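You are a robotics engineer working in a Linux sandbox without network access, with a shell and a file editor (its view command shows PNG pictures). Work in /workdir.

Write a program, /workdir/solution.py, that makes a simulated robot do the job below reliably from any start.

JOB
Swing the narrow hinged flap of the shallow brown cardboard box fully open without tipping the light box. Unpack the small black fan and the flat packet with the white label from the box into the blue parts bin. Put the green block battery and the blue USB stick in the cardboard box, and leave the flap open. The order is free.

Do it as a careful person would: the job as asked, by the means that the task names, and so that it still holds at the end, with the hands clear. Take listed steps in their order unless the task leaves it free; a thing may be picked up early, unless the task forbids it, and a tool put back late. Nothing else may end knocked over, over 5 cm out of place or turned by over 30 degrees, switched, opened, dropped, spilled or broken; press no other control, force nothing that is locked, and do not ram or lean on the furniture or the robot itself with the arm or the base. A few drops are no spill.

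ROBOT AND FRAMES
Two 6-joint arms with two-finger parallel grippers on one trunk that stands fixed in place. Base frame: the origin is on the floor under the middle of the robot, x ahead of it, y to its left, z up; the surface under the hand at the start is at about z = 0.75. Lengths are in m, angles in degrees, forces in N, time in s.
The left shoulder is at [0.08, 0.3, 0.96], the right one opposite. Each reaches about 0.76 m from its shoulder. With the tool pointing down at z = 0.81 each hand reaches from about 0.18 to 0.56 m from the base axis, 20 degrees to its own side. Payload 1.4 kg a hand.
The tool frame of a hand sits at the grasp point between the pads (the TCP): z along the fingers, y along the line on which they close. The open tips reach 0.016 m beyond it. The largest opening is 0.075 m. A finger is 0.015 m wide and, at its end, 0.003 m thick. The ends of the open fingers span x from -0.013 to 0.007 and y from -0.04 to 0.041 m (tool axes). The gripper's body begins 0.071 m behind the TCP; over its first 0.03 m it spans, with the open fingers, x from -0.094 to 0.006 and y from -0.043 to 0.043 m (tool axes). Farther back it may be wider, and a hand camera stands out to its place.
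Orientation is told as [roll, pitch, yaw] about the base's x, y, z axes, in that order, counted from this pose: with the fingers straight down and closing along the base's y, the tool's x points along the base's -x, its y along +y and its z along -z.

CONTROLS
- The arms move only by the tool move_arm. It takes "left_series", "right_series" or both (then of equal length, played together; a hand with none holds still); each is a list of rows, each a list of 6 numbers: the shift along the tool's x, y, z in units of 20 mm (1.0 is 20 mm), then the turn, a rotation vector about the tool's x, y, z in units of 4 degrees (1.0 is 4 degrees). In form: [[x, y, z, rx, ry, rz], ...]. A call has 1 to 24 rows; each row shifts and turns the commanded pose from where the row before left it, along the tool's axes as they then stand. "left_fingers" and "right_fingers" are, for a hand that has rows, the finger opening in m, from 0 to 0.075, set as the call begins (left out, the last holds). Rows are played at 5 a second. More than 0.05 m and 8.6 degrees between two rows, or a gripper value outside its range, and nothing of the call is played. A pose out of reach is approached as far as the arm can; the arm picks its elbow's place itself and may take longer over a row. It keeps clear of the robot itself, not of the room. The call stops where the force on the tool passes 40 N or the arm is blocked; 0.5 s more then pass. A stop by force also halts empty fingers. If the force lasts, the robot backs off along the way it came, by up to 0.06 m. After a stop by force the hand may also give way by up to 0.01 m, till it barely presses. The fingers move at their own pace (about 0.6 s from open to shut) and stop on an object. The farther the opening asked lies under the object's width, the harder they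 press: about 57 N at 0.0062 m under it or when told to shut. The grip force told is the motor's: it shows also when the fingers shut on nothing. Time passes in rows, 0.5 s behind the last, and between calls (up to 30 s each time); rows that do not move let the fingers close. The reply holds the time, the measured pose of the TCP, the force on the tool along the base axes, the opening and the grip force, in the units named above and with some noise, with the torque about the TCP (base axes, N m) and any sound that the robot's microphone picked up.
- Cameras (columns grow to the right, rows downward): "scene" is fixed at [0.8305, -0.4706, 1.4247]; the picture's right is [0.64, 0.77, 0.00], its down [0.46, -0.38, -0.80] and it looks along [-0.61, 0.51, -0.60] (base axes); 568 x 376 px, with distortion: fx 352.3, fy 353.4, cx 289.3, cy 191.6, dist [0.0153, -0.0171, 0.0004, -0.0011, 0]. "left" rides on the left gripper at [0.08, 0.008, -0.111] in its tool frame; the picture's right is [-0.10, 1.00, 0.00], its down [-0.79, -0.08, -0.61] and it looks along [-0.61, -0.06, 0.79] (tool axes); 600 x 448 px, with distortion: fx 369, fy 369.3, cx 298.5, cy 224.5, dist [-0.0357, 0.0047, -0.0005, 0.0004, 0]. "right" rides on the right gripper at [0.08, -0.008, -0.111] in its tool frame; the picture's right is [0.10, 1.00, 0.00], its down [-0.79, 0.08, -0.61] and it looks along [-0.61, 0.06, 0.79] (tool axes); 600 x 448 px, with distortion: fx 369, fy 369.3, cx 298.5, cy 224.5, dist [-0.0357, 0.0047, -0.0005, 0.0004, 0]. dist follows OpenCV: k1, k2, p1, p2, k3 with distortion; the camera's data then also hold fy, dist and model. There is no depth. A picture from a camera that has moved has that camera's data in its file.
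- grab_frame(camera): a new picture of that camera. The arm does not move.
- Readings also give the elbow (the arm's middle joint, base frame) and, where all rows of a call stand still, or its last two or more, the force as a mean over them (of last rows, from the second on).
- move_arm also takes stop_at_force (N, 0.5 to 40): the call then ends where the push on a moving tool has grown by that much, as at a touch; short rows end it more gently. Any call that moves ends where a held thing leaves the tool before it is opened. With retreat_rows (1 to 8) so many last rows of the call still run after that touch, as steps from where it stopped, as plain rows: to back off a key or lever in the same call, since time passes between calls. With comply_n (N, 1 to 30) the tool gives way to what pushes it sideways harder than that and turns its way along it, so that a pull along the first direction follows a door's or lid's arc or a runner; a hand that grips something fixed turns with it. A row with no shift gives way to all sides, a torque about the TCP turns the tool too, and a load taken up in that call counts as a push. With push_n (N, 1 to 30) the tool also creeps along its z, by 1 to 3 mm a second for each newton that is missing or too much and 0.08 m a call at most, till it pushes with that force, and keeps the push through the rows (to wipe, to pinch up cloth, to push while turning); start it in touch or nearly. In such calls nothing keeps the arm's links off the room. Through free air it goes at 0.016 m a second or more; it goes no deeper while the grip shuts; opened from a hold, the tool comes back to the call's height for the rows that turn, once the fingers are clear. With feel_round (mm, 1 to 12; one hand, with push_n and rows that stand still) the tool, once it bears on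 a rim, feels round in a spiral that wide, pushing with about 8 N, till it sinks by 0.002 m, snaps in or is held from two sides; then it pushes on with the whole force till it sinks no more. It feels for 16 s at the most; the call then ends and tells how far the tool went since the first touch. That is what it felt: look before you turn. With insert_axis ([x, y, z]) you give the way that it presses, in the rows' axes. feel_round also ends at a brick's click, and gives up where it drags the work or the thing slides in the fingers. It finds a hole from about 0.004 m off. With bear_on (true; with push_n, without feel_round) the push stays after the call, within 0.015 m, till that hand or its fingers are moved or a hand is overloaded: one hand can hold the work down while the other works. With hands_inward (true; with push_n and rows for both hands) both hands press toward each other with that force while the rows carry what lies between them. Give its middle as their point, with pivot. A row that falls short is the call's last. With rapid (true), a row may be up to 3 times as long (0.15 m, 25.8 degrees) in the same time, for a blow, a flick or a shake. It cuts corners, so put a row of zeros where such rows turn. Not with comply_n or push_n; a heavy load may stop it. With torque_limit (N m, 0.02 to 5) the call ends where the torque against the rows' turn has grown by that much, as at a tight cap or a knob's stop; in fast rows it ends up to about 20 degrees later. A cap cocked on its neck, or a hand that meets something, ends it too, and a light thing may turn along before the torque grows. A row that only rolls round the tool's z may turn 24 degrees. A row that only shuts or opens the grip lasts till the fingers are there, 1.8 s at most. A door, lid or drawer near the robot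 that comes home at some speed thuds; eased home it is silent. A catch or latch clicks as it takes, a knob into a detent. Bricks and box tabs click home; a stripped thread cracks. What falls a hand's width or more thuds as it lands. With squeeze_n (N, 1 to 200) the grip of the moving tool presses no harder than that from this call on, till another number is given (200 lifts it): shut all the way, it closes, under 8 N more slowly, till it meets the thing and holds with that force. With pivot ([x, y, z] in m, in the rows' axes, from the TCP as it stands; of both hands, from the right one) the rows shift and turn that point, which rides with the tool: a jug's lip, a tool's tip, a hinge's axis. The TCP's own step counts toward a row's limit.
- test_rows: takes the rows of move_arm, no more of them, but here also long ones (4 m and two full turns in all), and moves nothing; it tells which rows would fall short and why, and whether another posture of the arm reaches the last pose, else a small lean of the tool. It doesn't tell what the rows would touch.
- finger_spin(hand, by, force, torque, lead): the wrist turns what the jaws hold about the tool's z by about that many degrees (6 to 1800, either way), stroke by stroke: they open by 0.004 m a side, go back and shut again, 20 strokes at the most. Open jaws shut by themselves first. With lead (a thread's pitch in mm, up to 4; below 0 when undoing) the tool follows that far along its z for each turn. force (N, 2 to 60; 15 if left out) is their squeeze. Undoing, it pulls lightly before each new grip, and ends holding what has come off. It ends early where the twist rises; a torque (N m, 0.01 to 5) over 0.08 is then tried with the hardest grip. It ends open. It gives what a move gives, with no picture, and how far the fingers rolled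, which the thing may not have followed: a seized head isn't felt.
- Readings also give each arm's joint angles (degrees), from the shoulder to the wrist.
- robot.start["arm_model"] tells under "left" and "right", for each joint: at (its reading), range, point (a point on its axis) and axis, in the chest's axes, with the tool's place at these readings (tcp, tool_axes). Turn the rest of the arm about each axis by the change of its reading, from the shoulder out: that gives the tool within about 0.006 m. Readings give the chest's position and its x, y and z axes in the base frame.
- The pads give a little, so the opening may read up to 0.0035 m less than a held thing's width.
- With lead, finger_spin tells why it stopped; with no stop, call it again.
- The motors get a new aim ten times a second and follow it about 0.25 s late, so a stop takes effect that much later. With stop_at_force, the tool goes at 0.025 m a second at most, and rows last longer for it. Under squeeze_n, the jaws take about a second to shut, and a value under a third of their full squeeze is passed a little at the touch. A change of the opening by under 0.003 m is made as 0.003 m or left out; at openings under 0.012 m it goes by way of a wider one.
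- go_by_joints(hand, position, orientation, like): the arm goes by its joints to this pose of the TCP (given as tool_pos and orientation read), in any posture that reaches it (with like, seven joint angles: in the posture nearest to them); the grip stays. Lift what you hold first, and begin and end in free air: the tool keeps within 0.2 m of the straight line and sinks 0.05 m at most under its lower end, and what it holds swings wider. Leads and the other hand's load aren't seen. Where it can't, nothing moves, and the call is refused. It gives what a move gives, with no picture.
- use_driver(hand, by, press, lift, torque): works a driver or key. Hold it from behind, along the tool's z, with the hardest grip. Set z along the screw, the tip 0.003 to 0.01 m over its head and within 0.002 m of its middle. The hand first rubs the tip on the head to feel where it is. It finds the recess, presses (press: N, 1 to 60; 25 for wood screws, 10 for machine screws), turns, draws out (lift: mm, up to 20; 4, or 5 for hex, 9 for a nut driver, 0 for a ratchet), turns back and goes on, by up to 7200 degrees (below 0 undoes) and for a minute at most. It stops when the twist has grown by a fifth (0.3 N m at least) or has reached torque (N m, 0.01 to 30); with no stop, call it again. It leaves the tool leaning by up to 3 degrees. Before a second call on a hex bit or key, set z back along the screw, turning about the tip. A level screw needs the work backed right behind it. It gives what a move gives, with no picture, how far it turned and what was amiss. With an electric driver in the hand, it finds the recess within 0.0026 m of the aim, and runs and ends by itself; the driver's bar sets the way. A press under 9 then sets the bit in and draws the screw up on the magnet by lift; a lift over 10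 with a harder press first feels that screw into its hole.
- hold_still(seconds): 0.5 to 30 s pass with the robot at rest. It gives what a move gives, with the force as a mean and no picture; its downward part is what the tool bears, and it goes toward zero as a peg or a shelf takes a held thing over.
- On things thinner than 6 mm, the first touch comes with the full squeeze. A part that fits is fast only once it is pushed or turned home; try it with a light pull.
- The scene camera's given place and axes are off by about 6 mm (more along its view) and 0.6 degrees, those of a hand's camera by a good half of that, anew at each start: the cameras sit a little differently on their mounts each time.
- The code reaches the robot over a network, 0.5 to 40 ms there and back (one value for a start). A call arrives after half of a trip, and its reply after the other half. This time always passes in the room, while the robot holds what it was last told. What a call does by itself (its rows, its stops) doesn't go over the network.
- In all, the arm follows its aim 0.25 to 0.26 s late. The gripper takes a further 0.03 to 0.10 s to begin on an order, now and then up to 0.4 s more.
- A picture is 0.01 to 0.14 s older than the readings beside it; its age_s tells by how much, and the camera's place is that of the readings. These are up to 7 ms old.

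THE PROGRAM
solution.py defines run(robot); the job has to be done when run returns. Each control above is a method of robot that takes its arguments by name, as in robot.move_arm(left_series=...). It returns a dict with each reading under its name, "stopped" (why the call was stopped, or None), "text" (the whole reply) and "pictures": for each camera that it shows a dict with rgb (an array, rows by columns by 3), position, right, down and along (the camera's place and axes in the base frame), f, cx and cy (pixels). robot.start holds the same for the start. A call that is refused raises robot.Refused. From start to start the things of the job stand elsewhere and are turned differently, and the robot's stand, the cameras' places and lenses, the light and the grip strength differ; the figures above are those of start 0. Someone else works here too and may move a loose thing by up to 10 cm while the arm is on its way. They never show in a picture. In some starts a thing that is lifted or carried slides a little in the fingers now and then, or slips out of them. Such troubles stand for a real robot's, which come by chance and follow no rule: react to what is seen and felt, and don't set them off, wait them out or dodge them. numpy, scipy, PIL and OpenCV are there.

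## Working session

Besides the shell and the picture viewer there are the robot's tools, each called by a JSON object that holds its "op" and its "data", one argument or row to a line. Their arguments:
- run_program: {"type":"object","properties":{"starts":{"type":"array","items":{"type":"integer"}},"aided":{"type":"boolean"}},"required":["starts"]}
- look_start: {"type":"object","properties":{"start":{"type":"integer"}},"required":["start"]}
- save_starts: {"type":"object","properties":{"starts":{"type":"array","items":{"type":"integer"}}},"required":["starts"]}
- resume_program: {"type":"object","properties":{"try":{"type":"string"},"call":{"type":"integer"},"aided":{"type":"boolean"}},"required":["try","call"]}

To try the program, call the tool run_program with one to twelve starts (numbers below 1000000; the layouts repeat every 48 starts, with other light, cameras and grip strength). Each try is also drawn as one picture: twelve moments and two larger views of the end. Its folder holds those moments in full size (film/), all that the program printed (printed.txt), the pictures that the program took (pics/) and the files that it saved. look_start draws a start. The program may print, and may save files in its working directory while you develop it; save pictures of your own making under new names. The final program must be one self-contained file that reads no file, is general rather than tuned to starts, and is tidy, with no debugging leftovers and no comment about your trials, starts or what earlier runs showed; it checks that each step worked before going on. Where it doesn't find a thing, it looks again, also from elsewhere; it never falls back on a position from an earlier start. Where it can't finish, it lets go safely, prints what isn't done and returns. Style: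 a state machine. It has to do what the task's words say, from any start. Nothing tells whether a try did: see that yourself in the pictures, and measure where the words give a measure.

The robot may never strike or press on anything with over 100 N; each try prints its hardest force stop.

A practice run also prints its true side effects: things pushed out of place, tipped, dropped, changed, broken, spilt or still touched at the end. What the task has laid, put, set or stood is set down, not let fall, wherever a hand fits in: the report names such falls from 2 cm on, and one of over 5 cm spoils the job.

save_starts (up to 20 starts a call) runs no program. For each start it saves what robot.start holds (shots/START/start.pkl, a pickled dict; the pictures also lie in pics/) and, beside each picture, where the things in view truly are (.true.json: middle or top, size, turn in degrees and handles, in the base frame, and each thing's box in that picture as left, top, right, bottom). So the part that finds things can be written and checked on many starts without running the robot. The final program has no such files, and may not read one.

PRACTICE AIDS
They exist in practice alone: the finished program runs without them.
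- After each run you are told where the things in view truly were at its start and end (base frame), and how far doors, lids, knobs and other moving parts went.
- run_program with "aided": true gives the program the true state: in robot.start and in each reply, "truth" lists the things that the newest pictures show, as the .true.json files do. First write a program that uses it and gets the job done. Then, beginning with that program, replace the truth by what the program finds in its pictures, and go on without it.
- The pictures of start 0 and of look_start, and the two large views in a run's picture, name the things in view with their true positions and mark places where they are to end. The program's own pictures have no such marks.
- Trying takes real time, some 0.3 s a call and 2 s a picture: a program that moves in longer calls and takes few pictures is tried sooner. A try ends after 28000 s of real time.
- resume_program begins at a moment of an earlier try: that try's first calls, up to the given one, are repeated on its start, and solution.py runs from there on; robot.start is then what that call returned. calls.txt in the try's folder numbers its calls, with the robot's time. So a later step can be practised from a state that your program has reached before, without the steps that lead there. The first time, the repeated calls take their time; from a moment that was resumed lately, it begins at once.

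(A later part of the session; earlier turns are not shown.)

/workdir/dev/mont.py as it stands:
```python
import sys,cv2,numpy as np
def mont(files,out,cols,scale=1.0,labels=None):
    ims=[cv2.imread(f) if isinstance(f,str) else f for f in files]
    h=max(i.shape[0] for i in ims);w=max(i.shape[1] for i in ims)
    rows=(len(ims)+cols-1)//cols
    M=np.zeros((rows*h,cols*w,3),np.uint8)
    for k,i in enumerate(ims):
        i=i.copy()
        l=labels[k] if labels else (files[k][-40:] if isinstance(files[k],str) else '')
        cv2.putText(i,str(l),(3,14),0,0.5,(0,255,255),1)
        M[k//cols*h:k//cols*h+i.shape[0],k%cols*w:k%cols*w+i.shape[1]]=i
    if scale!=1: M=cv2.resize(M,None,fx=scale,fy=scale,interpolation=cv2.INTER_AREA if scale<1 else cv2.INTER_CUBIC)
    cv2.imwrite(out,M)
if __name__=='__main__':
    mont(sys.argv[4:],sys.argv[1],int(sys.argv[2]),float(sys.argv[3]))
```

```bash
cd /workdir && cat src/b_view.py src/c_calibration.py
```

```text
# ---------------------------------------------------------------- pictures

class View:
    """An undistorted picture and the pose of its camera."""

    def __init__(self, picture, camera, angles=None, opening=OPEN):
        self.camera, self.angles, self.opening = camera, angles, opening
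        self.lens = np.array([[picture["f"], 0, picture["cx"]],
                              [0, picture.get("fy", picture["f"]), picture["cy"]], [0, 0, 1]], float)
        raw = np.ascontiguousarray(picture["rgb"], np.uint8)
        self.shape = raw.shape[:2]
        maps = cv2.initUndistortRectifyMap(self.lens, np.array(picture.get("dist", np.zeros(5)), float), None,
                                           self.lens, self.shape[::-1], cv2.CV_32FC1)
        self.rgb = cv2.remap(raw, *maps, cv2.INTER_CUBIC, borderMode=cv2.BORDER_REPLICATE)
        self.position = np.array(picture["position"], float)
        self.axes = turn(rotvec(np.array([picture[key] for key in ("right", "down", "along")]).T))
        self.told = self.position, self.axes
        self.usable = np.pad(np.ones(np.array(self.shape) - 6, bool), 3)
        self.features = None

    def project(self, points):
        seen = (np.asarray(points, float) - self.position) @ self.axes @ self.lens.T
        return seen[..., :2] / np.maximum(seen[..., 2:], 1e-3)

    def ground(self, pixels, height):
        """Where the rays of these pixels meet a level plane."""
        pixels = np.asarray(pixels, float)
        rays = np.concatenate([pixels, np.ones_like(pixels[..., :1])], -1) @ (self.axes @ np.linalg.inv(self.lens)).T
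        return self.position + rays * (height - self.position[2]) / np.minimum(rays[..., 2:], -1e-3)

    def silhouette(self, points, margin=0):
        """The pixels that the convex hull of these points covers."""
        mask = np.zeros(self.shape, np.uint8)
        hull = cv2.convexHull(np.round(np.clip(self.project(points), -3000, 3000) * 16).astype(np.int32))
        cv2.fillConvexPoly(mask, hull, 1, cv2.LINE_8, 4)
        if margin:
            cv2.polylines(mask, [hull], True, 1, 2 * margin, cv2.LINE_8, 4)
        return mask > 0

    def hide_gripper(self, position, axes, margin):
        plate = Block(np.array([-0.044, 0, -0.068]), np.eye(3), np.array([0.1, self.opening + 0.05, 0.008]))
        for part in (finger_outline(self.opening, -1), finger_outline(self.opening, 1), plate.corners()):
            self.usable &= ~self.silhouette(position + part @ axes.T, margin)


class Grid:
    """A level raster on which pictures are seen from straight above."""

    def __init__(self, low, high, step):
        self.low, self.step = np.array(low[:2], float), step
        self.size = tuple(int(n) for n in np.ceil((np.array(high[:2]) - self.low) / step) + 1)

    def warp(self, view, image, height):
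        plane = np.array([[self.step, 0, self.low[0]], [0, self.step, self.low[1]], [0, 0, height]])
        plane[:, 2] -= view.position
        return cv2.warpPerspective(image, view.lens @ view.axes.T @ plane, self.size,
                                   flags=cv2.INTER_LINEAR | cv2.WARP_INVERSE_MAP)

    def world(self, pixels, height):
        xy = self.low + np.asarray(pixels, float) * self.step
        return np.concatenate([xy, np.full_like(xy[..., :1], height)], -1)

    def pixel(self, points):
        return (np.asarray(points)[..., :2] - self.low) / self.step

    def points(self, height):
        return self.world(np.stack(np.meshgrid(*map(np.arange, self.size)), -1), height)


def lookup(image, pixels, outside=0.0):
    """Interpolated values of an image at (column, row) places."""
    return ndimage.map_coordinates(image, [pixels[..., 1], pixels[..., 0]], order=1, cval=outside, output=np.float32)


def disc(radius):
    return cv2.getStructuringElement(cv2.MORPH_ELLIPSE, (2 * radius + 1,) * 2)


def woody(view):
    """Pixels with the hue of wood or cardboard."""
    red, green, blue = cv2.split(np.log(cv2.GaussianBlur(view.rgb, (0, 0), 1.0) + np.float32(4)))
    return (red - blue > 0.25) & (red - blue < 1.2) & (red - green > 0.05) & (green - blue > 0.1) & (red > 4.4)


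# ---------------------------------------------------------------- calibration
# The motors' readings miss the true joint angles by a constant amount. These amounts, the
# cameras' mounts and the scene camera's pose are found from points matched between pictures.

FINGERTIPS = np.array([[0.005, -0.039, TIP], [0.005, 0.039, TIP]])


def seat_camera(arm, views):
    """Correct the hand camera's place by where it sees the open fingertips."""
    place, axes = arm.mount
    lens = views[0].lens

    def expected(origin):
        seen = (FINGERTIPS - origin) @ axes @ lens.T
        return seen[:, :2] / seen[:, 2:]

    found, zoom, reach = [], 4, 24
    for pixel in expected(place):
        window = np.array([[zoom, 0, zoom * (reach - pixel[0])], [0, zoom, zoom * (reach - pixel[1])]])
        red = np.max([cv2.warpAffine(view.rgb[..., 0], window, (2 * zoom * reach,) * 2) for view in views], 0)
        labels, _ = ndimage.label(red < (np.percentile(red, 3) + np.percentile(red, 70)) / 2)
        rows, columns = np.nonzero(labels == np.bincount(labels[-1], minlength=2)[1:].argmax() + 1)
        if not len(rows) or rows.min() < zoom:
            return False
        found.append(pixel + np.array([columns[rows < rows.min() + 2 * zoom].mean(), rows.min()]) / zoom - reach)
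    fit = optimize.least_squares(lambda mm: np.r_[(expected(place + mm / 1000) - found).ravel(), mm / 3], np.zeros(3))
    if np.abs(fit.fun).max() > 4:
        return False
    arm.mount = place + fit.x / 1000, axes
    return True


def describe(view, middle):
    """SIFT points of the picture as seen from above: places, pixels, turns and descriptors."""
    height = TABLE + 0.01
    reach = 0.45 if view.angles is None else 1.5 * (view.position[2] - TABLE)
    middle = middle if view.angles is None else view.position + 0.4 * reach * view.axes[:, 2]
    grid = Grid(middle - reach, middle + reach, 0.0016 if view.angles is None else 0.0008)
    grey = grid.warp(view, cv2.cvtColor(view.rgb, cv2.COLOR_RGB2GRAY), height)
    mask = cv2.erode(grid.warp(view, view.usable.astype(np.uint8), height), disc(4))
    sift = cv2.SIFT_create(1200, contrastThreshold=0.015, edgeThreshold=8, enable_precise_upscale=True)
    keys, marks = sift.detectAndCompute(grey, mask)
    if marks is None:
        keys, marks = [], np.zeros((0, 128), np.float32)
    places = grid.world(np.reshape([key.pt for key in keys], (-1, 2)), height)
    return places, view.project(places), np.array([key.angle for key in keys]), np.sqrt(marks / marks.sum(1)[:, None])


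def match(first, second):
    """Index pairs of the points that two pictures share."""
    (place_a, _, angle_a, mark_a), (place_b, _, angle_b, mark_b) = first.features, second.features
    if min(len(place_a), len(place_b)) < 8:
        return np.zeros((2, 0), int)
    cost = 2 - 2 * mark_a @ mark_b.T
    for axis in range(2):
        cost[np.abs(place_a[:, None, axis] - place_b[:, axis]) > 0.08] = 4
    a, b = np.arange(len(place_a)), cost.argmin(1)
    best, runner_up = np.partition(cost, 1, axis=1)[:, :2].T
    good = (best < np.minimum(0.6 * runner_up, 0.25)) & (cost.argmin(0)[b] == a)
    good &= np.abs((angle_a - angle_b[b] + 180) % 360 - 180) < 25
    a, b = a[good], b[good]
    if len(a) >= 8:
        _, agree = cv2.findHomography(place_a[a, :2], place_b[b, :2], cv2.RANSAC, 0.007)
        if agree is not None and agree.sum() >= 7:
            return np.array([a, b])[:, agree[:, 0] > 0]
    return np.zeros((2, 0), int)


def track(views):
    """Points shared between the pictures: their places, and the view, point and pixel of each sighting."""
    starts = np.cumsum([0] + [len(view.features[0]) for view in views])
    links = np.hstack([match(views[i], views[j]) + starts[[i, j], None]
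                       for i, j in itertools.combinations(range(len(views)), 2)])
    graph = sparse.coo_matrix((np.ones(links.shape[1]), links), shape=(starts[-1],) * 2)
    labels = connected_components(graph, directed=False)[1]
    used = np.unique(links)
    _, first, point = np.unique(labels[used], return_index=True, return_inverse=True)
    places, pixels = (np.vstack([view.features[k] for view in views])[used] for k in (0, 1))
    return places[first], np.searchsorted(starts, used, "right") - 1, point, pixels


def bench_spots(views, avoid):
    """Spots of the bench top, each at the height at which its grain agrees best between the pictures."""
    places = np.array([view.position for view in views])
    grid = Grid(places.min(0) - 0.16, places.max(0) + 0.2, 0.0012)
    spots = grid.points(TABLE)
    grains, masks = [], []
    for view in views:
        grey = np.log(view.rgb.sum(2, dtype=np.float32) + 10)
        grains.append(np.clip(cv2.GaussianBlur(grey, (0, 0), 1.2) - cv2.GaussianBlur(grey, (0, 0), 4), -0.012, 0.012))
        bare = cv2.erode((woody(view) & view.usable).astype(np.uint8), disc(12))
        near = norm(spots - view.position) < 1.7 * (view.position[2] - TABLE)
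        masks.append((grid.warp(view, bare, TABLE) > 0) & near & ~avoid.covers(spots))
    count = np.sum(masks, 0, dtype=np.float32)
    cells = tuple(n // 60 for n in grid.size)

    def mean(image):
        return cv2.resize(image.astype(np.float32), cells, interpolation=cv2.INTER_AREA)

    heights = TABLE + np.arange(-0.021, 0.0211, 0.0015)
    agreement = []
    for height in heights:
        seen = np.array([grid.warp(view, grain, height) * mask for view, grain, mask in zip(views, grains, masks)])
        own = (seen ** 2).sum(0)
        agreement.append(mean(seen.sum(0) ** 2 - own) / (mean((count - 1) * own) + 1e-9))
    agreement = np.array(agreement)
    weight = mean(count * (count - 1))
    middle = mean(spots * (count * (count - 1))[..., None]) / (weight[..., None] + 1e-9)
    found = []
    for row, column in zip(*np.nonzero(weight > 1.0)):
        curve = agreement[:, row, column]
        k = curve.argmax()
        if 0 < k < len(curve) - 1 and curve[k] > np.median(curve) + 0.1:
            before, peak, after = curve[k - 1:k + 2]
            between = (after - before) / (2 * (2 * peak - before - after) + 1e-9)
            found.append([*middle[row, column, :2], heights[k] + 0.0015 * between])
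    return np.reshape(found, (-1, 3))


class Calibration:
    """Bundle adjustment of the arms' and the scene camera's errors."""

    ARM_SPREAD = np.r_[rad([1.5, 1, 1, 2, 2, 5]), [0.002] * 3, rad([0.35] * 3)]     # joints, shoulder, mount
    VIEW_SPREAD = np.r_[[0.0007] * 3, rad([0.12] * 3)]                              # play in the joints
    SCENE_SPREAD = np.r_[[0.01] * 3, rad([1.0] * 3)]

    def __init__(self, arms, views):
        self.arms = [arm for arm in arms if any(view.camera == arm.name for view in views)]
        self.views = views
        self.mounts = [arm.mount for arm in self.arms]
        self.spread = np.concatenate([self.ARM_SPREAD] * len(self.arms) + [
            self.SCENE_SPREAD if view.angles is None else self.VIEW_SPREAD for view in views])
        self.errors = np.zeros(len(self.spread))        # in units of the spread

    def poses(self, errors):
        """Give the arms these errors, and return the cameras' poses."""
        values = errors * self.spread
        positions, axes = (np.array([view.told[k] for view in self.views]) for k in (0, 1))
        middle = FINGERTIPS.mean(0)
        for k, (arm, (place, view_axes)) in enumerate(zip(self.arms, self.mounts)):
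            arm.zero, arm.shift, tilt = np.split(values[12 * k:12 * k + 12], [6, 9])
            arm.mount = middle + turn(tilt) @ (place - middle), turn(tilt) @ view_axes
            own = [i for i, view in enumerate(self.views) if view.camera == arm.name]
            positions[own], axes[own] = arm.camera(np.array([self.views[i].angles for i in own]))
        play = values[12 * len(self.arms):].reshape(-1, 6)
        return positions + play[:, :3], turn(play[:, 3:]) @ axes

    def slopes(self):
        """How the poses change with the errors."""
        positions, axes = self.poses(self.errors)
        slopes = np.diag(self.spread)[12 * len(self.arms):]
        for k in range(12 * len(self.arms)):
            moved, turned = self.poses(self.errors + 1e-3 * np.eye(len(self.errors))[k])
            slopes[:, k] = np.c_[moved - positions, rotvec(turned @ axes.transpose(0, 2, 1))].ravel() / 1e-3
        return slopes

    def adjust(self, points, seen_by, point, pixels, on_bench, tolerances):
        """Robust Gauss-Newton steps; returns the points and each sighting's miss in pixels."""
        lenses = np.array([view.lens for view in self.views])[seen_by]
        rows = np.arange(2 * len(point)).reshape(-1, 2, 1)

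        def blocks(values, index, count):
            width = values.shape[2]
            at = np.broadcast_arrays(rows, (width * index)[:, None, None] + np.arange(width))
            return sparse.csr_matrix((values.ravel(), (at[0].ravel(), at[1].ravel())), (rows.size, width * count))

        for tolerance in tolerances:
            slopes = self.slopes()
            positions, axes = self.poses(self.errors)
            rays = points[point] - positions[seen_by]
            optics = lenses @ axes[seen_by].transpose(0, 2, 1)
            seen = apply(optics, rays)
            image = seen[:, :2] / seen[:, 2:]
            miss = norm(image - pixels)
            weight = 1.5 / np.sqrt(1 + (miss / tolerance) ** 2)
            by_point = (optics[:, :2] - image[..., None] * optics[:, 2:]) * (weight / seen[:, 2])[:, None, None]
            by_pose = blocks(np.dstack([-by_point, np.cross(by_point, rays[:, None])]), seen_by, len(self.views))
            residual = ((image - pixels) * weight[:, None]).ravel()
            lift = points[:, 2] - TABLE
            pull = np.where(on_bench, 1 / (0.001 ** 2 + (lift / tolerance) ** 2), 0.0)
            own = np.tile(np.eye(3) * 100.0, (len(points), 1, 1))
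            own[:, 2, 2] += pull
            np.add.at(own, point, by_point.transpose(0, 2, 1) @ by_point)
            inverse = sparse.bsr_matrix((np.linalg.inv(own), np.arange(len(points)), np.arange(len(points) + 1)))
            by_point = blocks(by_point, point, len(points))
            coupling = by_pose.T @ by_point
            point_slope = by_point.T @ residual + np.outer(pull * lift, UP).ravel()
            normal = slopes.T @ (by_pose.T @ by_pose - coupling @ inverse @ coupling.T).toarray() @ slopes
            slope = slopes.T @ (by_pose.T @ residual - coupling @ (inverse @ point_slope)) + self.errors
            step = -np.linalg.solve(normal + np.eye(len(normal)), slope)
            self.errors = self.errors + step
            points = points - (inverse @ (point_slope + coupling.T @ (slopes @ step))).reshape(-1, 3)
        for view, position, view_axes in zip(self.views, *self.poses(self.errors)):
            view.position, view.axes = position, view_axes
        return points, miss

    def run(self, box):
        """Calibrate, and tell whether enough points agree."""
        for view in self.views:
            view.features = view.features or describe(view, box.centre)
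        points, seen_by, point, pixels = track(self.views)
        if len(points) < 30:
            return False
        tolerances = np.r_[np.geomspace(20, 0.8, 10), 0.8, 0.8]
        points, miss = self.adjust(points, seen_by, point, pixels, np.zeros(len(points), bool), tolerances)
        hands = [k for k, view in enumerate(self.views) if view.angles is not None]
        spots = bench_spots([self.views[k] for k in hands], box.grown(0.035))
        sightings = [(k, len(points) + n, self.views[k].project(spot)) for n, spot in enumerate(spots) for k in hands
                     if lookup(self.views[k].usable, self.views[k].project([spot]))[0] > 0.5]
        if len(spots) < 3:
            return False
        more = [np.concatenate([old, new]) for old, new in zip((seen_by, point, pixels), zip(*sightings))]
        on_bench = np.arange(len(points) + len(spots)) >= len(points)
        points, miss = self.adjust(np.vstack([points, spots]), *more, on_bench, np.r_[np.geomspace(10, 0.8, 6), 0.8])
        agreeing = np.bincount(more[0][miss < 1.5], minlength=len(self.views))
        self.report = (agreeing, np.median(miss), np.round((points[on_bench, 2] - TABLE) * 1000, 1))
        return all(sum(count >= 20 for count, view in zip(agreeing, self.views) if view.camera == arm.name) >= 4
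                   for arm in self.arms)
```

```bash
cd /workdir && cat dev/lib0.py dev/caltest.py dev/shape.py solution.py; cat shots/0/pics/000_scene.true.json | head -c 5000
```

```text
import time, pickle
import numpy as np
from scipy.spatial.transform import Rotation as Rot
R0=np.diag([-1.,1,-1])
def ori(rpy): return Rot.from_euler('xyz',rpy,degrees=True).as_matrix()@R0
def rot(v): return Rot.from_rotvec(v).as_matrix()
class Kin:
    def __init__(s,model,chest):
        keep=[0,1,3,4,5,6]
        s.at=np.radians(np.array(model['at'])[keep]); s.range=np.radians(np.array(model['range'])[keep])
        s.point=np.array(model['point'])[keep]+chest; ax=np.array(model['axis'])[keep]; s.axis=ax/np.linalg.norm(ax,axis=1)[:,None]
        s.tcp=np.array(model['tcp'])+chest; s.R=Rot.from_matrix(np.array(model['tool_axes']).T).as_matrix()
        s.sg=np.sign(s.axis[0,2])
        P=s.point; s.base=np.array([P[0,0],P[0,1],P[1,2]]); s.r0=np.linalg.norm(P[1,:2]-P[0,:2])
        s.l1=np.linalg.norm(P[2]-P[1]); s.l2=np.linalg.norm(P[3]-P[2])
        W=P[5]+s.axis[5]*((P[4]-P[5])@s.axis[5]); s.l3=np.linalg.norm(W-P[3]); s.w=s.R.T@(W-s.tcp)
        s.bend=s.at[2]-np.arccos((P[2]-P[1])@(P[3]-P[2])/s.l1/s.l2)
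    def chain(s,q):
        R=np.eye(3);t=np.zeros(3);pts=[];axs=[]
        for i in range(6):
            pts.append(R@s.point[i]+t);axs.append(R@s.axis[i])
            Ri=rot(s.axis[i]*(q[i]-s.at[i])); t=t+R@(s.point[i]-Ri@s.point[i]); R=R@Ri
        return R@s.tcp+t,R@s.R,np.array(pts),np.array(axs)
    def fk(s,q): return s.chain(q)[:2]
    def ik(s,p,R):
        W=p+R@s.w-s.base; h=np.arctan2(W[1],W[0]); e=np.array([np.cos(h),np.sin(h),0]); n=np.array([-e[1],e[0],0])
        z=R[:,2]; a=np.arctan2(z@e,z[2])%(2*np.pi); side=np.arcsin(z@n)
        r=np.hypot(W[0],W[1])-s.r0-s.l3*np.sin(a); v=W[2]-s.l3*np.cos(a)
        c=(r*r+v*v-s.l1**2-s.l2**2)/(2*s.l1*s.l2)
        if abs(c)>1: return None
        el=np.arccos(c); sh=np.arctan2(r,v)-np.arctan2(s.l2*np.sin(el),s.l1+s.l2*np.cos(el))
        x0=np.cos(a)*e-np.sin(a)*np.array([0,0,1.]); y0=np.cross(z,x0)
        roll=np.arctan2(R[:,0]@y0,R[:,0]@x0)
        return np.array([s.sg*h,sh,el+s.bend,a-sh-el-s.bend,np.pi/2-s.sg*side,s.sg*roll])
    def margin(s,p,R):
        q=s.ik(p,R)
        if q is None: return -99
        lo=s.range[:,0].copy(); lo[2]=s.bend+0.15
        return np.degrees(min((q-lo).min(),(s.range[:,1]-q).min()))
def qread(r,h): return np.radians(np.array(r[h+'_joint angles'])[[0,1,3,4,5,6]])
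def interp(p0,Ra,p1,Rb,step=0.03,ang=6):
    rv=Rot.from_matrix(Ra.T@Rb).as_rotvec()
    n=max(1,int(np.ceil(max(np.linalg.norm(p1-p0)/step,np.degrees(np.linalg.norm(rv))/ang))))
    return [(p0+(p1-p0)*i/n,Ra@rot(rv*i/n)) for i in range(1,n+1)]
class Bot:
    def __init__(s,robot):
        s.robot=robot; s.last=robot.start; s.log=[]
        am=robot.start.get('arm_model') or pickle.load(open('/workdir/shots/0/start.pkl','rb'))['arm_model']
        s.kin={h:Kin(am[h],np.array([0,0,0.96])) for h in('left','right')}
        s.cmd={h:s.pose(h) for h in s.kin}
        s.hist={h:[qread(s.last,h)] for h in s.kin}
    def pose(s,h): return np.array(s.last[h+'_tool_pos']),ori(s.last[h+'_orientation'])
    def play(s,h,path,**kw):
        while path:
            rows=[];p,R=s.cmd[h]
            for p1,R1 in path[:24]:
                rows.append([float(x) for x in np.r_[R.T@(p1-p)/0.02,np.degrees(Rot.from_matrix(R.T@R1).as_rotvec())/4]]);p,R=p1,R1
            path=path[24:]
            s.last=s.robot.move_arm(**{h+'_series':rows},**kw); s.cmd[h]=(p,R)
            s.hist[h].append(qread(s.last,h))
            bad=[k for k in s.last if 'reach' in k]
            if s.last['stopped'] or bad:
                print('STOP',s.last['stopped'],[s.last[k] for k in bad]); s.cmd[h]=s.pose(h); return False
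        return True
    def go(s,h,p,R,step=0.03,ang=6,**kw): return s.play(h,interp(*s.cmd[h],np.array(p,float),R,step,ang),**kw)
    def ok(s,h,p,R): return all(s.kin[h].margin(a,b)>3 for a,b in interp(*s.cmd[h],np.array(p,float),R))
    def grab(s,cam):
        r=s.robot.grab_frame(camera=cam)
        s.log.append(dict(cam=cam,pic=r['pictures'][cam],read={k:v for k,v in s.last.items() if k not in('pictures','text','truth','arm_model')},truth=r.get('truth'),cmd=dict(s.cmd),hist={h:v[-3:] for h,v in s.hist.items()}))
        return r
    def save(s): pickle.dump(dict(log=s.log,model=s.robot.start.get('arm_model')),open('log.pkl','wb'))
import sys,pickle,time
sys.path.insert(0,'/workdir/dev')
from sol import *
from lib0 import ori
np.set_printoptions(precision=2,suppress=True,linewidth=170)
def mkview(l,arms,fix=False):
    h=l['cam']
    if h=='scene': return View(l['pic'],h)
    p,R=np.array(l['read'][h+'_tool_pos']),ori(l['read'][h+'_orientation'])
    v=View(l['pic'],h,arms[h].solve(p,R),l['read'][h+'_grip_width'])
    if arms[h].mount is None: arms[h].mount=(R.T@(v.position-p),R.T@v.axes)
    v.hide_gripper(p,R,14); return v
def tb(t): return Block.upright(t['centre'],rad(t['yaw']),t['size'],t['foot_top_z'][0])
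def truthof(L):
    T={}
    for l in L:
        for t in l['truth']:
            if 'centre' in t and t['name'] not in T: T[t['name']]=t
    return T
if __name__=='__main__':
  for run in sys.argv[1:]:
    D=pickle.load(open(run+'/log.pkl','rb'));L=D['log'];T=truthof(L);box=tb(T['open mailer box'])
    ref=None
    for sel in ([0]+list(range(1,53,2)),[0,2,3,4,5,6,7,28,29,30,31,32,33],[0,8,9,10,11,12,13,34,35,36,37,38,39],[0,14,15,16,17,18,19,40,41,42,43,44,45]):
        arms={h:Arm(h,D['model'][h],np.array([0,0,.96])) for h in('left','right')}
        t=time.time();V=[mkview(L[i],arms) for i in sel]
        for h,a in arms.items():
            m0=a.mount[0];ok=seat_camera(a,[v for v in V if v.camera==h]);print(h,ok,(a.mount[0]-m0)*1000,end=' ')
        c=Calibration(arms.values(),V);ok=c.run(box);print(ok,'%.1fs'%(time.time()-t),c.report)
        P={}
        for h,a in arms.items():
            q=np.array([mkview(l,arms).angles for l in L if l['cam']==h]);P[h]=a.pose(q)
            print('   ',h,np.degrees(a.zero),a.shift*1000,end=' ')
            if ref: 
                d=P[h][0]-ref[h][0];print('vs ref mean',d.mean(0)*1000,'std',d.std(0)*1000,'deg',np.degrees(norm(rotvec(P[h][1]@ref[h][1].transpose(0,2,1)))).mean().round(2),end='')
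            print()
        print('    scene',(V[0].position-V[0].told[0])*1000,np.degrees(rotvec(V[0].axes@V[0].told[1].T)))
        if ref is None:
            ref=P;ims=[]
            for v in V[1:5]+V[-1:]+V[:1]:
                im=v.rgb[...,::-1].copy();im[~v.usable]//=2
                for n in('open mailer box','spare case fan','screw packet','block battery','usb stick','blue parts bin'):
                    for u in v.project(tb(T[n]).corners()): cv2.circle(im,tuple(np.round(u).astype(int).clip(-9,999)),2,(0,0,255),-1)
                ims.append(im)
            from mont import mont; mont(ims,'v/cal.png',3)
import sys,pickle
sys.path.insert(0,'/workdir/dev')
from caltest import *
from mont import mont
import os
def calibrated(run):
    f=run+'/cal.pkl'
    if not os.path.exists(f):
        D=pickle.load(open(run+'/log.pkl','rb'));L=D['log'];T=truthof(L)
        arms={h:Arm(h,D['model'][h],np.array([0,0,.96])) for h in('left','right')}
        V=[mkview(l,arms) for l in L]
        for h,a in arms.items(): seat_camera(a,[v for v in V if v.camera==h])
        Calibration(arms.values(),V[:1]+V[1::2]).run(tb(T['open mailer box']))
        for v in V[2::2]: v.position,v.axes=arms[v.camera].camera(v.angles)
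        pickle.dump(([dict(v.__dict__,features=None) for v in V],T),open(f,'wb'))
    Vd,T=pickle.load(open(f,'rb'));V=[]
    for d in Vd:
        v=View.__new__(View);v.__dict__.update(d);V.append(v)
    return V,T
if __name__=='__main__':
    calibrated('runs/006_start12')
    V,T=calibrated('runs/006_start1')
    ims=[]
    def ortho(b,z,half,res,yaw):
        U,W=np.meshgrid(np.arange(-half[0],half[0],res),np.arange(half[1],-half[1],-res));P=np.dstack([U,W,U*0])@spin(yaw).T+[*b.centre[:2],z]
        S=[]
        for v in V[1:]:
            uv=v.project(P).astype(np.float32);m=cv2.remap(v.usable.astype(np.uint8),uv[...,0],uv[...,1],0)
            S.append(np.ma.array(cv2.remap(v.rgb,uv[...,0],uv[...,1],1),mask=np.dstack([m==0]*3)))
        M=np.ma.mean(np.ma.array(S),0).filled(0)[...,::-1];M=np.clip((M-M.mean())*1.5+140,0,255).astype(np.uint8).copy()
        for k in range(-12,13):
            x=int((k/100+half[0])/res);y=int((half[1]-k/100)/res);c=(0,0,255) if k%5 else (0,255,0)
            cv2.line(M,(x,0),(x,10),c);cv2.line(M,(0,y),(10,y),c)
        return M
    b=tb(T['open mailer box']);n=tb(T['blue parts bin'])
    for z in(0.766,0.78,0.789): ims.append(ortho(b,z,(0.14,0.1),0.0005,b.yaw+np.pi/2))
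    for z in(0.755,0.81,0.875): ims.append(ortho(n,z,(0.14,0.1),0.0005,n.yaw+np.pi/2))
    mont(ims,'v/o.png',3)
import sys; sys.path.insert(0,'/workdir/dev')
from lib0 import *
def run(robot):
    b=Bot(robot)
    RX=lambda a: rot(np.radians([a,0,0]))
    b.go('left',[0.36,0.3,0.97],ori([0,0,0]))
    b.go('left',[0.38,0.22,0.97],ori([0,0,-90]))
    b.go('left',[0.38,0.17,0.93],RX(-48)@ori([0,0,-90]))
    b.go('right',[0.38,-0.14,0.90],ori([0,0,0]))
    for yaw in(0,-45,-80,45,90,135):
        b.go('right',[0.38,-0.12,0.90],ori([0,0,yaw]));b.grab('left')
        if yaw in (0,90):
            b.go('right',[0.38,-0.12,0.90],ori([0,0,yaw]),right_fingers=0.0);b.play('right',[b.cmd['right']]*3);b.grab('left');b.grab('right')
            b.go('right',[0.38,-0.12,0.90],ori([0,0,yaw]),right_fingers=0.075)
    b.go('right',[0.38,-0.05,0.90],ori([0,0,90]))
    b.go('right',[0.38,-0.0,0.95],RX(60)@ori([0,0,90]));b.grab('left');b.grab('scene')
    b.save()
{"time_s": 0.0, "things": [{"name": "mailer flap", "centre": [0.43, -0.233, 0.784], "moves": "turns", "axis": [-1.0, -0.03, 0.0], "pivot": [0.418, -0.254, 0.779], "now": 190.0, "shut_open": [190.0, 0.0], "box": [216, 273, 293, 344]}, {"name": "spare case fan", "centre": [0.406, -0.217, 0.766], "size": [0.06, 0.06, 0.025], "yaw": -88.0, "tilt": 0, "foot_top_z": [0.754, 0.779], "box": [247, 282, 272, 306]}, {"name": "blue parts bin", "centre": [0.298, 0.196, 0.812], "size": [0.15, 0.235, 0.125], "yaw": -133.0, "tilt": 0, "foot_top_z": [0.75, 0.875], "handles": [[0.214, 0.274, 0.815]], "box": [321, 151, 384, 233]}, {"name": "screw packet", "centre": [0.415, -0.155, 0.76], "size": [0.055, 0.045, 0.012], "yaw": 0.0, "tilt": 0, "foot_top_z": [0.754, 0.766], "box": [265, 277, 293, 303]}, {"name": "block battery", "centre": [0.235, -0.005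, 0.774], "size": [0.026, 0.018, 0.048], "yaw": 28.0, "tilt": 0, "foot_top_z": [0.75, 0.798], "box": [276, 210, 287, 227]}, {"name": "open mailer box", "top": [0.415, -0.175, 0.754], "size": [0.14, 0.196], "yaw": -90.0}, {"name": "usb stick", "centre": [0.292, 0.001, 0.754], "size": [0.058, 0.018, 0.009], "yaw": -129.0, "tilt": 0, "foot_top_z": [0.75, 0.759], "box": [285, 230, 306, 236]}, {"name": "cross screwdriver", "centre": [0.485, 0.245, 0.765], "size": [0.204, 0.034, 0.031], "yaw": -86.0, "tilt": 0, "foot_top_z": [0.75, 0.781], "handles": [[0.481, 0.301, 0.765]], "box": [386, 208, 432, 250]}, {"name": "open desktop computer", "centre": [0.357, -0.448, 0.919], "size": [0.401, 0.338, 0.102], "yaw": -161.0, "tilt": 90, "foot_top_z": [0.75, 1.088], "box": [-2, 166, 229, 385]}, {"name": "usb plug", "centre": [0.444, -0.333, 0.754], "size": [0.031, 0.014, 0.008], "yaw": -155.0, "tilt": 0, "foot_top_z": [0.75, 0.758], "box": [223, 345, 230, 354]}, {"name": "open mailer box", "centre": [0.415, -0.175, 0.765], "size": [0.155, 0.21, 0.03], "yaw": -88.0, "tilt": 0, "foot_top_z": [0.75, 0.78], "box": [217, 246, 330, 351]}, {"name": "hard drive", "centre": [0.542, 0.405, 0.76], "size": [0.102, 0.147, 0.02], "yaw": -89.0, "tilt": 0, "foot_top_z": [0.75, 0.77], "box": [428, 196, 493, 237]}, {"name": "dock clone button", "centre": [0.609, 0.315, 0.777], "handles": [[0.609, 0.315, 0.778]], "moves": "slides", "axis": [0.0, 0.0, -1.0], "now": -0.0, "shut_open": [0.0, 0.002], "box": [461, 234, 472, 243]}, {"name": "dock test button", "centre": [0.609, 0.27, 0.777], "handles": [[0.609, 0.27, 0.778]], "moves": "slides", "axis": [0.0, 0.0, -1.0], "now": -0.0, "shut_open": [0.0, 0.002], "box": [452, 242, 463, 251]}, {"name": "dock erase button", "centre": [0.609, 0.225, 0.777], "handles":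 [[0.609, 0.225, 0.778]], "moves": "slides", "axis": [0.0, 0.0, -1.0], "now": -0.0, "shut_open": [0.0, 0.002], "box": [441, 251, 454, 260]}, {"name": "usb lead", "centre": [0.53, -0.188, 0.768], "corners": [[0.6, -0.04, 0.754], [0.6, -0.04, 0.754], [0.467, -0.322, 0.754], [0.471, -0.321, 0.753]], "top_z": 0.788, "box": [228, 317, 375, 356]}]}
```

View /workdir/start0/pics/000_scene.png

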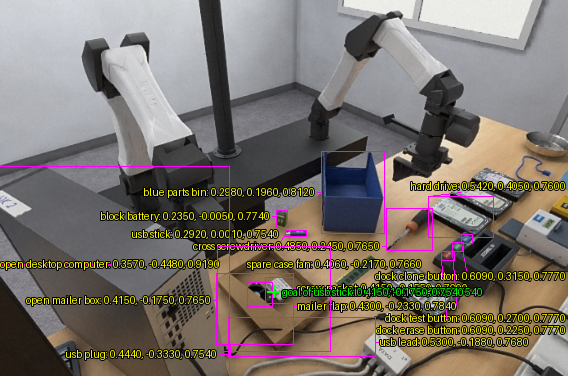

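View /workdir/start0/pics/000_right.png

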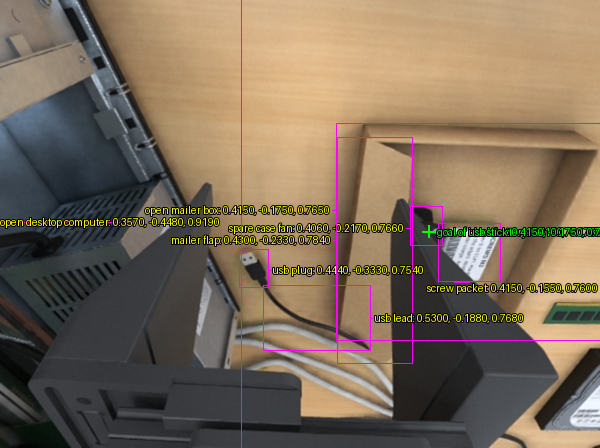

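```bash
cd /workdir && cat dev/mont.py dev/summ2.py && python dev/summ2.py | cut -c1-220; ls v
```

```text
import sys,cv2,numpy as np
def mont(files,out,cols,scale=1.0,labels=None):
    ims=[cv2.imread(f) if isinstance(f,str) else f for f in files]
    h=max(i.shape[0] for i in ims);w=max(i.shape[1] for i in ims)
    rows=(len(ims)+cols-1)//cols
    M=np.zeros((rows*h,cols*w,3),np.uint8)
    for k,i in enumerate(ims):
        i=i.copy()
        l=labels[k] if labels else (files[k][-40:] if isinstance(files[k],str) else '')
        cv2.putText(i,str(l),(3,14),0,0.5,(0,255,255),1)
        M[k//cols*h:k//cols*h+i.shape[0],k%cols*w:k%cols*w+i.shape[1]]=i
    if scale!=1: M=cv2.resize(M,None,fx=scale,fy=scale,interpolation=cv2.INTER_AREA if scale<1 else cv2.INTER_CUBIC)
    cv2.imwrite(out,M)
if __name__=='__main__':
    mont(sys.argv[4:],sys.argv[1],int(sys.argv[2]),float(sys.argv[3]))
import json,glob,pickle,os
import numpy as np
ss=sorted(int(os.path.basename(d)) for d in glob.glob('shots/*'))
for s in ss:
    T={}
    for c in ['scene','left','right']:
        for t in json.load(open(f'shots/{s}/pics/000_{c}.true.json'))['things']:
            if 'top' in t: T[t['name']+'_top']=t
            else: T[t['name']]=t
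    st=pickle.load(open(f'shots/{s}/start.pkl','rb'))
    def g(n):
        t=T.get(n)
        if t is None: return '        -         '
        c=t.get('centre',t.get('top'))
        return '%5.3f %6.3f %5d'%(c[0],c[1],t.get('yaw',0))
    print('%2d'%s,'box',g('open mailer box_top'),'fan',g('spare case fan'),'bin',g('blue parts bin'),'bat',g('block battery'),'usb',g('usb stick'),'L',np.round(st['left_tool_pos'][:2],2),'R',np.round(st['right_tool_pos'][:2],2), T['spare case fan']['centre'][2] if 'spare case fan' in T else '')
 0 box 0.415 -0.175   -90 fan 0.406 -0.217   -88 bin 0.298  0.196  -133 bat 0.235 -0.005    28 usb 0.292  0.001  -129 L [0.4 0.3] R [ 0.31 -0.3 ] 0.766
 1 box 0.465 -0.175   -90 fan 0.456 -0.217   -88 bin 0.354  0.259  -104 bat 0.394  0.018    56 usb 0.450  0.006    86 L [0.4 0.3] R [ 0.4 -0.3] 0.766
 2 box 0.615 -0.175   -90 fan 0.606 -0.217   -88 bin 0.488  0.271   -86 bat 0.465  0.032    12 usb 0.578  0.039  -149 L [0.31 0.3 ] R [ 0.4 -0.3] 0.766
 3 box 0.240 -0.417  -135 fan 0.204 -0.441  -133 bin 0.528 -0.005   -22 bat 0.296 -0.154    63 usb 0.384 -0.285    23 L [0.4 0.3] R [ 0.22 -0.72] 0.766
 4 box 0.465 -0.125   -90 fan 0.456 -0.167   -88 bin 0.379  0.265  -164 bat 0.307  0.089   -86 usb 0.424  0.061    98 L [0.39 0.3 ] R [ 0.3 -0.3] 0.766
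 5 box 0.515 -0.125   -90 fan 0.506 -0.167   -88 bin 0.405  0.292   -63 bat 0.464  0.095   154 usb 0.413  0.029    74 L [0.4 0.3] R [ 0.3 -0.3] 0.766
 6 box 0.276 -0.453  -135 fan 0.240 -0.476  -133 bin 0.498 -0.041   -41 bat 0.346 -0.301   -34 usb 0.375 -0.237   -51 L [0.4 0.3] R [ 0.16 -0.54] 0.766
 7 box 0.565 -0.125   -90 fan 0.556 -0.167   -88 bin 0.483  0.354  -164 bat 0.393  0.016    -5 usb 0.484  0.018    88 L [0.31 0.3 ] R [ 0.4 -0.3] 0.766
 8 box 0.465 -0.175   -90 fan 0.456 -0.217   -88 bin 0.326  0.178   165 bat 0.305 -0.040  -116 usb 0.462 -0.033   153 L [0.39 0.3 ] R [ 0.4 -0.3] 0.766
 9 box 0.565 -0.125   -90 fan 0.556 -0.167   -88 bin 0.454  0.307   -29 bat 0.457  0.122   103 usb 0.516  0.075  -129 L [0.31 0.3 ] R [ 0.4 -0.3] 0.766
10 box 0.240 -0.417  -135 fan 0.204 -0.441  -133 bin 0.477 -0.069   -27 bat 0.334 -0.319    65 usb 0.313 -0.226  -121 L [0.4 0.3] R [ 0.22 -0.72] 0.766
11 box 0.615 -0.075   -90 fan 0.606 -0.117   -88 bin 0.502  0.279  -108 bat 0.559  0.060    62 usb 0.467  0.079  -128 L [0.4 0.3] R [ 0.39 -0.22] 0.766
12 box 0.515 -0.175   -90 fan 0.506 -0.217   -88 bin 0.453  0.223   173 bat 0.424  0.020  -115 usb 0.515 -0.020    78 L [0.3 0.3] R [ 0.4 -0.3] 0.766
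13 box 0.240 -0.417  -135 fan 0.204 -0.441  -133 bin 0.478 -0.003  -130 bat 0.264 -0.247    77 usb 0.327 -0.243    49 L [0.4 0.3] R [ 0.22 -0.72] 0.766
14 box 0.240 -0.417  -135 fan 0.204 -0.441  -133 bin 0.390 -0.099    40 bat 0.312 -0.240  -167 usb 0.339 -0.304  -142 L [0.4 0.3] R [ 0.22 -0.72] 0.766
15 box 0.515 -0.175   -90 fan 0.506 -0.217   -88 bin 0.362  0.205   178 bat 0.443 -0.021    50 usb 0.392  0.024   174 L [0.39 0.3 ] R [ 0.4 -0.3] 0.766
16 box 0.565 -0.125   -90 fan 0.556 -0.167   -88 bin 0.471  0.319  -174 bat 0.395  0.019    -3 usb 0.556  0.091  -160 L [0.31 0.3 ] R [ 0.4 -0.3] 0.766
17 box 0.515 -0.175   -90 fan 0.506 -0.217   -88 bin 0.430  0.264   160 bat 0.485  0.028    41 usb 0.510 -0.029    22 L [0.4 0.3] R [ 0.4 -0.3] 0.766
18 box 0.465 -0.125   -90 fan 0.456 -0.167   -88 bin 0.357  0.226    16 bat 0.406  0.019   -59 usb 0.327  0.017  -159 L [0.5 0.3] R [ 0.31 -0.3 ] 0.766
20 box 0.465 -0.125   -90 fan 0.456 -0.167   -88 bin 0.355  0.250   161 bat 0.343  0.062   -87 usb 0.396  0.070   -89 L [0.4 0.3] R [ 0.31 -0.3 ] 0.766
21 box 0.276 -0.453  -135 fan 0.240 -0.476  -133 bin 0.509 -0.040    49 bat 0.274 -0.187    65 usb 0.407 -0.285   -64 L [0.4 0.3] R [ 0.16 -0.54] 0.766
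22 box 0.515 -0.175   -90 fan 0.506 -0.217   -88 bin 0.436  0.192    -9 bat 0.459 -0.005   -91 usb 0.393  0.019   175 L [0.4 0.3] R [ 0.4 -0.3] 0.766
23 box 0.276 -0.453  -135 fan 0.240 -0.476  -133 bin 0.525 -0.036   -59 bat 0.292 -0.163    42 usb 0.414 -0.232  -139 L [0.4 0.3] R [ 0.16 -0.54] 0.766
24 box 0.465 -0.175   -90 fan 0.456 -0.217   -88 bin 0.356  0.288   104 bat 0.367 -0.014   -19 usb 0.440  0.031   -44 L [0.4 0.3] R [ 0.4 -0.3] 0.766
25 box 0.615 -0.175   -90 fan 0.606 -0.217   -88 bin 0.498  0.262    25 bat 0.432 -0.032   -49 usb 0.502 -0.013   -42 L [0.31 0.3 ] R [ 0.4 -0.3] 0.766
26 box 0.465 -0.125   -90 fan 0.456 -0.167   -88 bin 0.361  0.231   159 bat 0.374  0.035   -89 usb 0.338  0.019   -81 L [0.4 0.3] R [ 0.31 -0.3 ] 0.766
27 box 0.515 -0.125   -90 fan 0.506 -0.167   -88 bin 0.400  0.159   -91 bat 0.311  0.016    76 usb 0.507  0.014  -141 L [0.4 0.3] R [ 0.31 -0.3 ] 0.766
28 box 0.515 -0.125   -90 fan 0.506 -0.167   -88 bin 0.398  0.300     7 bat 0.333  0.088    95 usb 0.427  0.015    38 L [0.4 0.3] R [ 0.31 -0.3 ] 0.766
29 box 0.276 -0.453  -135 fan 0.240 -0.476  -133 bin 0.518 -0.042  -119 bat 0.297 -0.191  -153 usb 0.415 -0.289   133 L [0.4 0.3] R [ 0.16 -0.54] 0.766
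30 box 0.615 -0.175   -90 fan 0.606 -0.217   -88 bin 0.497  0.282  -140 bat 0.532  0.032  -143 usb 0.547  0.097    50 L [0.4 0.3] R [ 0.4 -0.3] 0.766
31 box 0.465 -0.225   -90 fan 0.456 -0.267   -88 bin 0.354  0.255  -112 bat 0.346  0.057   166 usb 0.372 -0.030    24 L [0.4 0.3] R [ 0.4 -0.3] 0.766
32 box 0.515 -0.175   -90 fan 0.506 -0.217   -88 bin 0.428  0.178   176 bat 0.312  0.072   -95 usb 0.467  0.003   -59 L [0.4 0.3] R [ 0.4 -0.3] 0.766
33 box 0.565 -0.125   -90 fan 0.556 -0.167   -88 bin 0.457  0.314  -120 bat 0.411  0.083   -14 usb 0.490  0.031  -146 L [0.31 0.3 ] R [ 0.4 -0.3] 0.766
35 box 0.515 -0.175   -90 fan 0.506 -0.217   -88 bin 0.415  0.246    16 bat 0.422 -0.029    38 usb 0.476 -0.005   -96 L [0.4 0.3] R [ 0.4 -0.3] 0.766
36 box 0.465 -0.175   -90 fan 0.456 -0.217   -88 bin 0.396  0.263  -178 bat 0.328  0.019   138 usb 0.460  0.032    -9 L [0.39 0.3 ] R [ 0.4 -0.3] 0.766
37 box 0.565 -0.125   -90 fan 0.556 -0.167   -88 bin 0.456  0.313   112 bat 0.467  0.012   -40 usb 0.485  0.072   -48 L [0.4 0.3] R [ 0.4 -0.3] 0.766
38 box 0.565 -0.125   -90 fan 0.556 -0.167   -88 bin 0.484  0.346     7 bat 0.441  0.047   -43 usb 0.534  0.144  -101 L [0.31 0.3 ] R [ 0.4 -0.3] 0.766
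39 box 0.515 -0.175   -90 fan 0.506 -0.217   -88 bin 0.439  0.205    -6 bat 0.496  0.003   -22 usb 0.435  0.010   134 L [0.4 0.3] R [ 0.4 -0.3] 0.766
40 box 0.515 -0.175   -90 fan 0.506 -0.217   -88 bin 0.409  0.312   -87 bat 0.392  0.018   131 usb 0.466  0.112    60 L [0.4 0.3] R [ 0.4 -0.3] 0.766
41 box 0.465 -0.125   -90 fan 0.456 -0.167   -88 bin 0.329  0.238   -11 bat 0.282  0.070  -171 usb 0.356  0.054    29 L [0.31 0.3 ] R [ 0.31 -0.3 ] 0.766
42 box 0.465 -0.125   -90 fan 0.456 -0.167   -88 bin 0.364  0.273     3 bat 0.397  0.029  -121 usb 0.330  0.074   164 L [0.4 0.3] R [ 0.3 -0.3] 0.766
43 box 0.515 -0.125   -90 fan 0.506 -0.167   -88 bin 0.421  0.382     4 bat 0.393  0.076   -51 usb 0.513  0.075    27 L [0.4 0.3] R [ 0.31 -0.3 ] 0.766
44 box 0.565 -0.125   -90 fan 0.556 -0.167   -88 bin 0.470  0.292   -30 bat 0.432  0.062    86 usb 0.497  0.042    27 L [0.31 0.3 ] R [ 0.4 -0.3] 0.766
45 box 0.465 -0.125   -90 fan 0.456 -0.167   -88 bin 0.365  0.258     3 bat 0.292  0.027    85 usb 0.337  0.065  -104 L [0.4 0.3] R [ 0.3 -0.3] 0.766
46 box 0.565 -0.125   -90 fan 0.556 -0.167   -88 bin 0.503  0.299   180 bat 0.514  0.131  -172 usb 0.555  0.101    77 L [0.4 0.3] R [ 0.4 -0.3] 0.766
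47 box 0.240 -0.417  -135 fan 0.204 -0.441  -133 bin 0.509 -0.024   -43 bat 0.317 -0.100   -66 usb 0.445 -0.206  -120 L [0.4 0.3] R [ 0.22 -0.72] 0.766
c.png
c1.png
cal.png
g.png
m1.png
m2.png
m3.png
m4.png
m5.png
o.png
t.png
w.png
```

View /workdir/v/o.png

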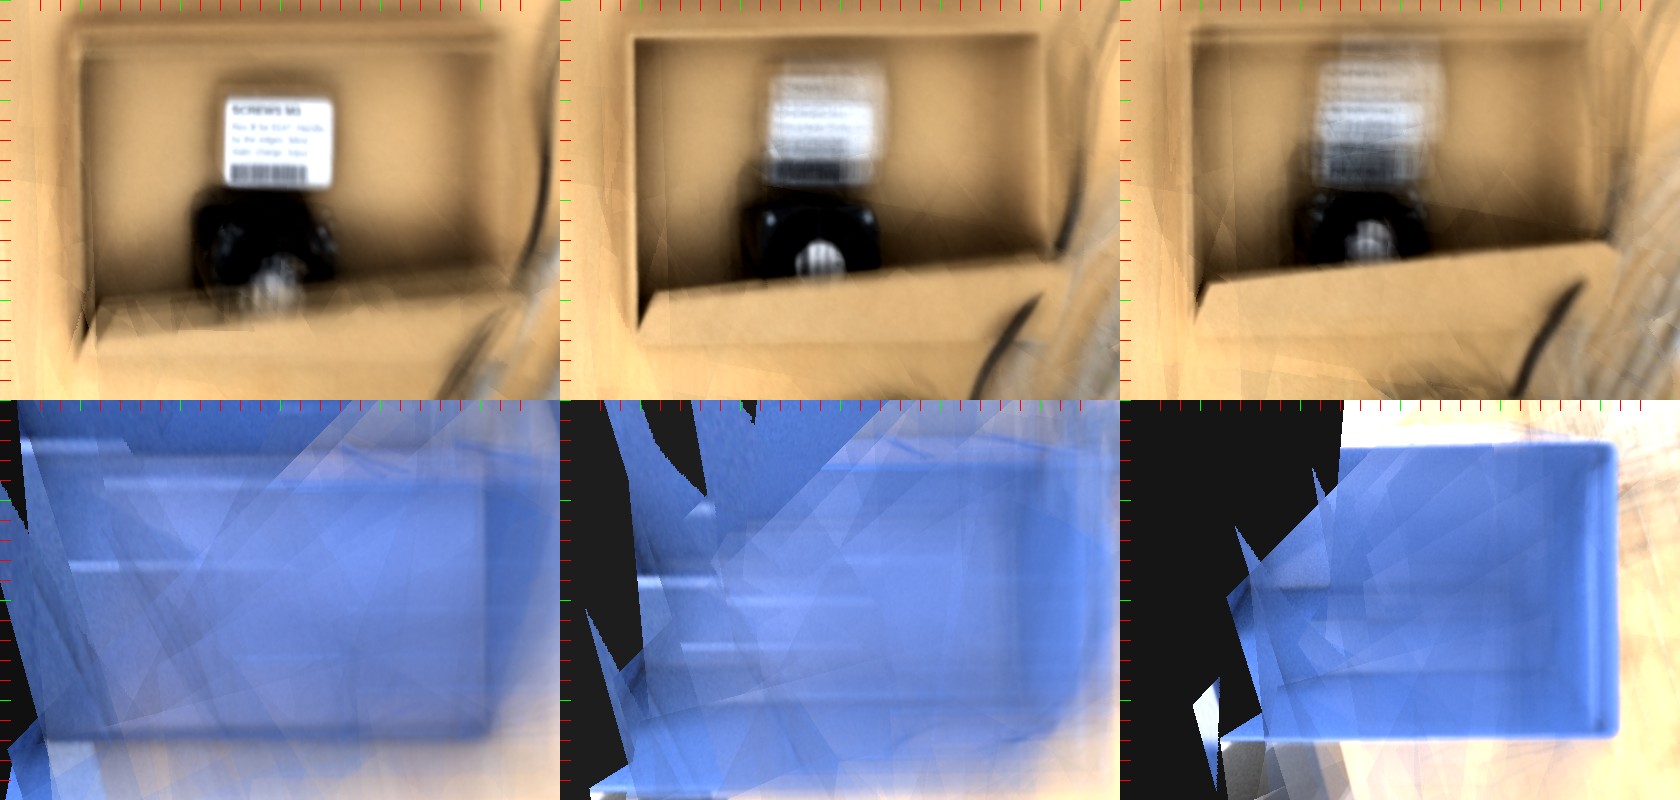

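```bash
cd /workdir && ls runs/006_start1/pics | head -8; ls runs/006_start1/pics/*.png | wc -l; python - <<'E'
import sys,glob
sys.path.insert(0,'dev')
from mont import mont
f=sorted(glob.glob('runs/006_start1/pics/*right.png'))
mont(f[1:26:3],'v/m1.png',3,0.9,labels=[x[-14:] for x in f[1:26:3]])
E
```

```text
000_left.json
000_left.png
000_right.json
000_right.png
000_scene.json
000_scene.png
001_scene.json
001_scene.png
56
```

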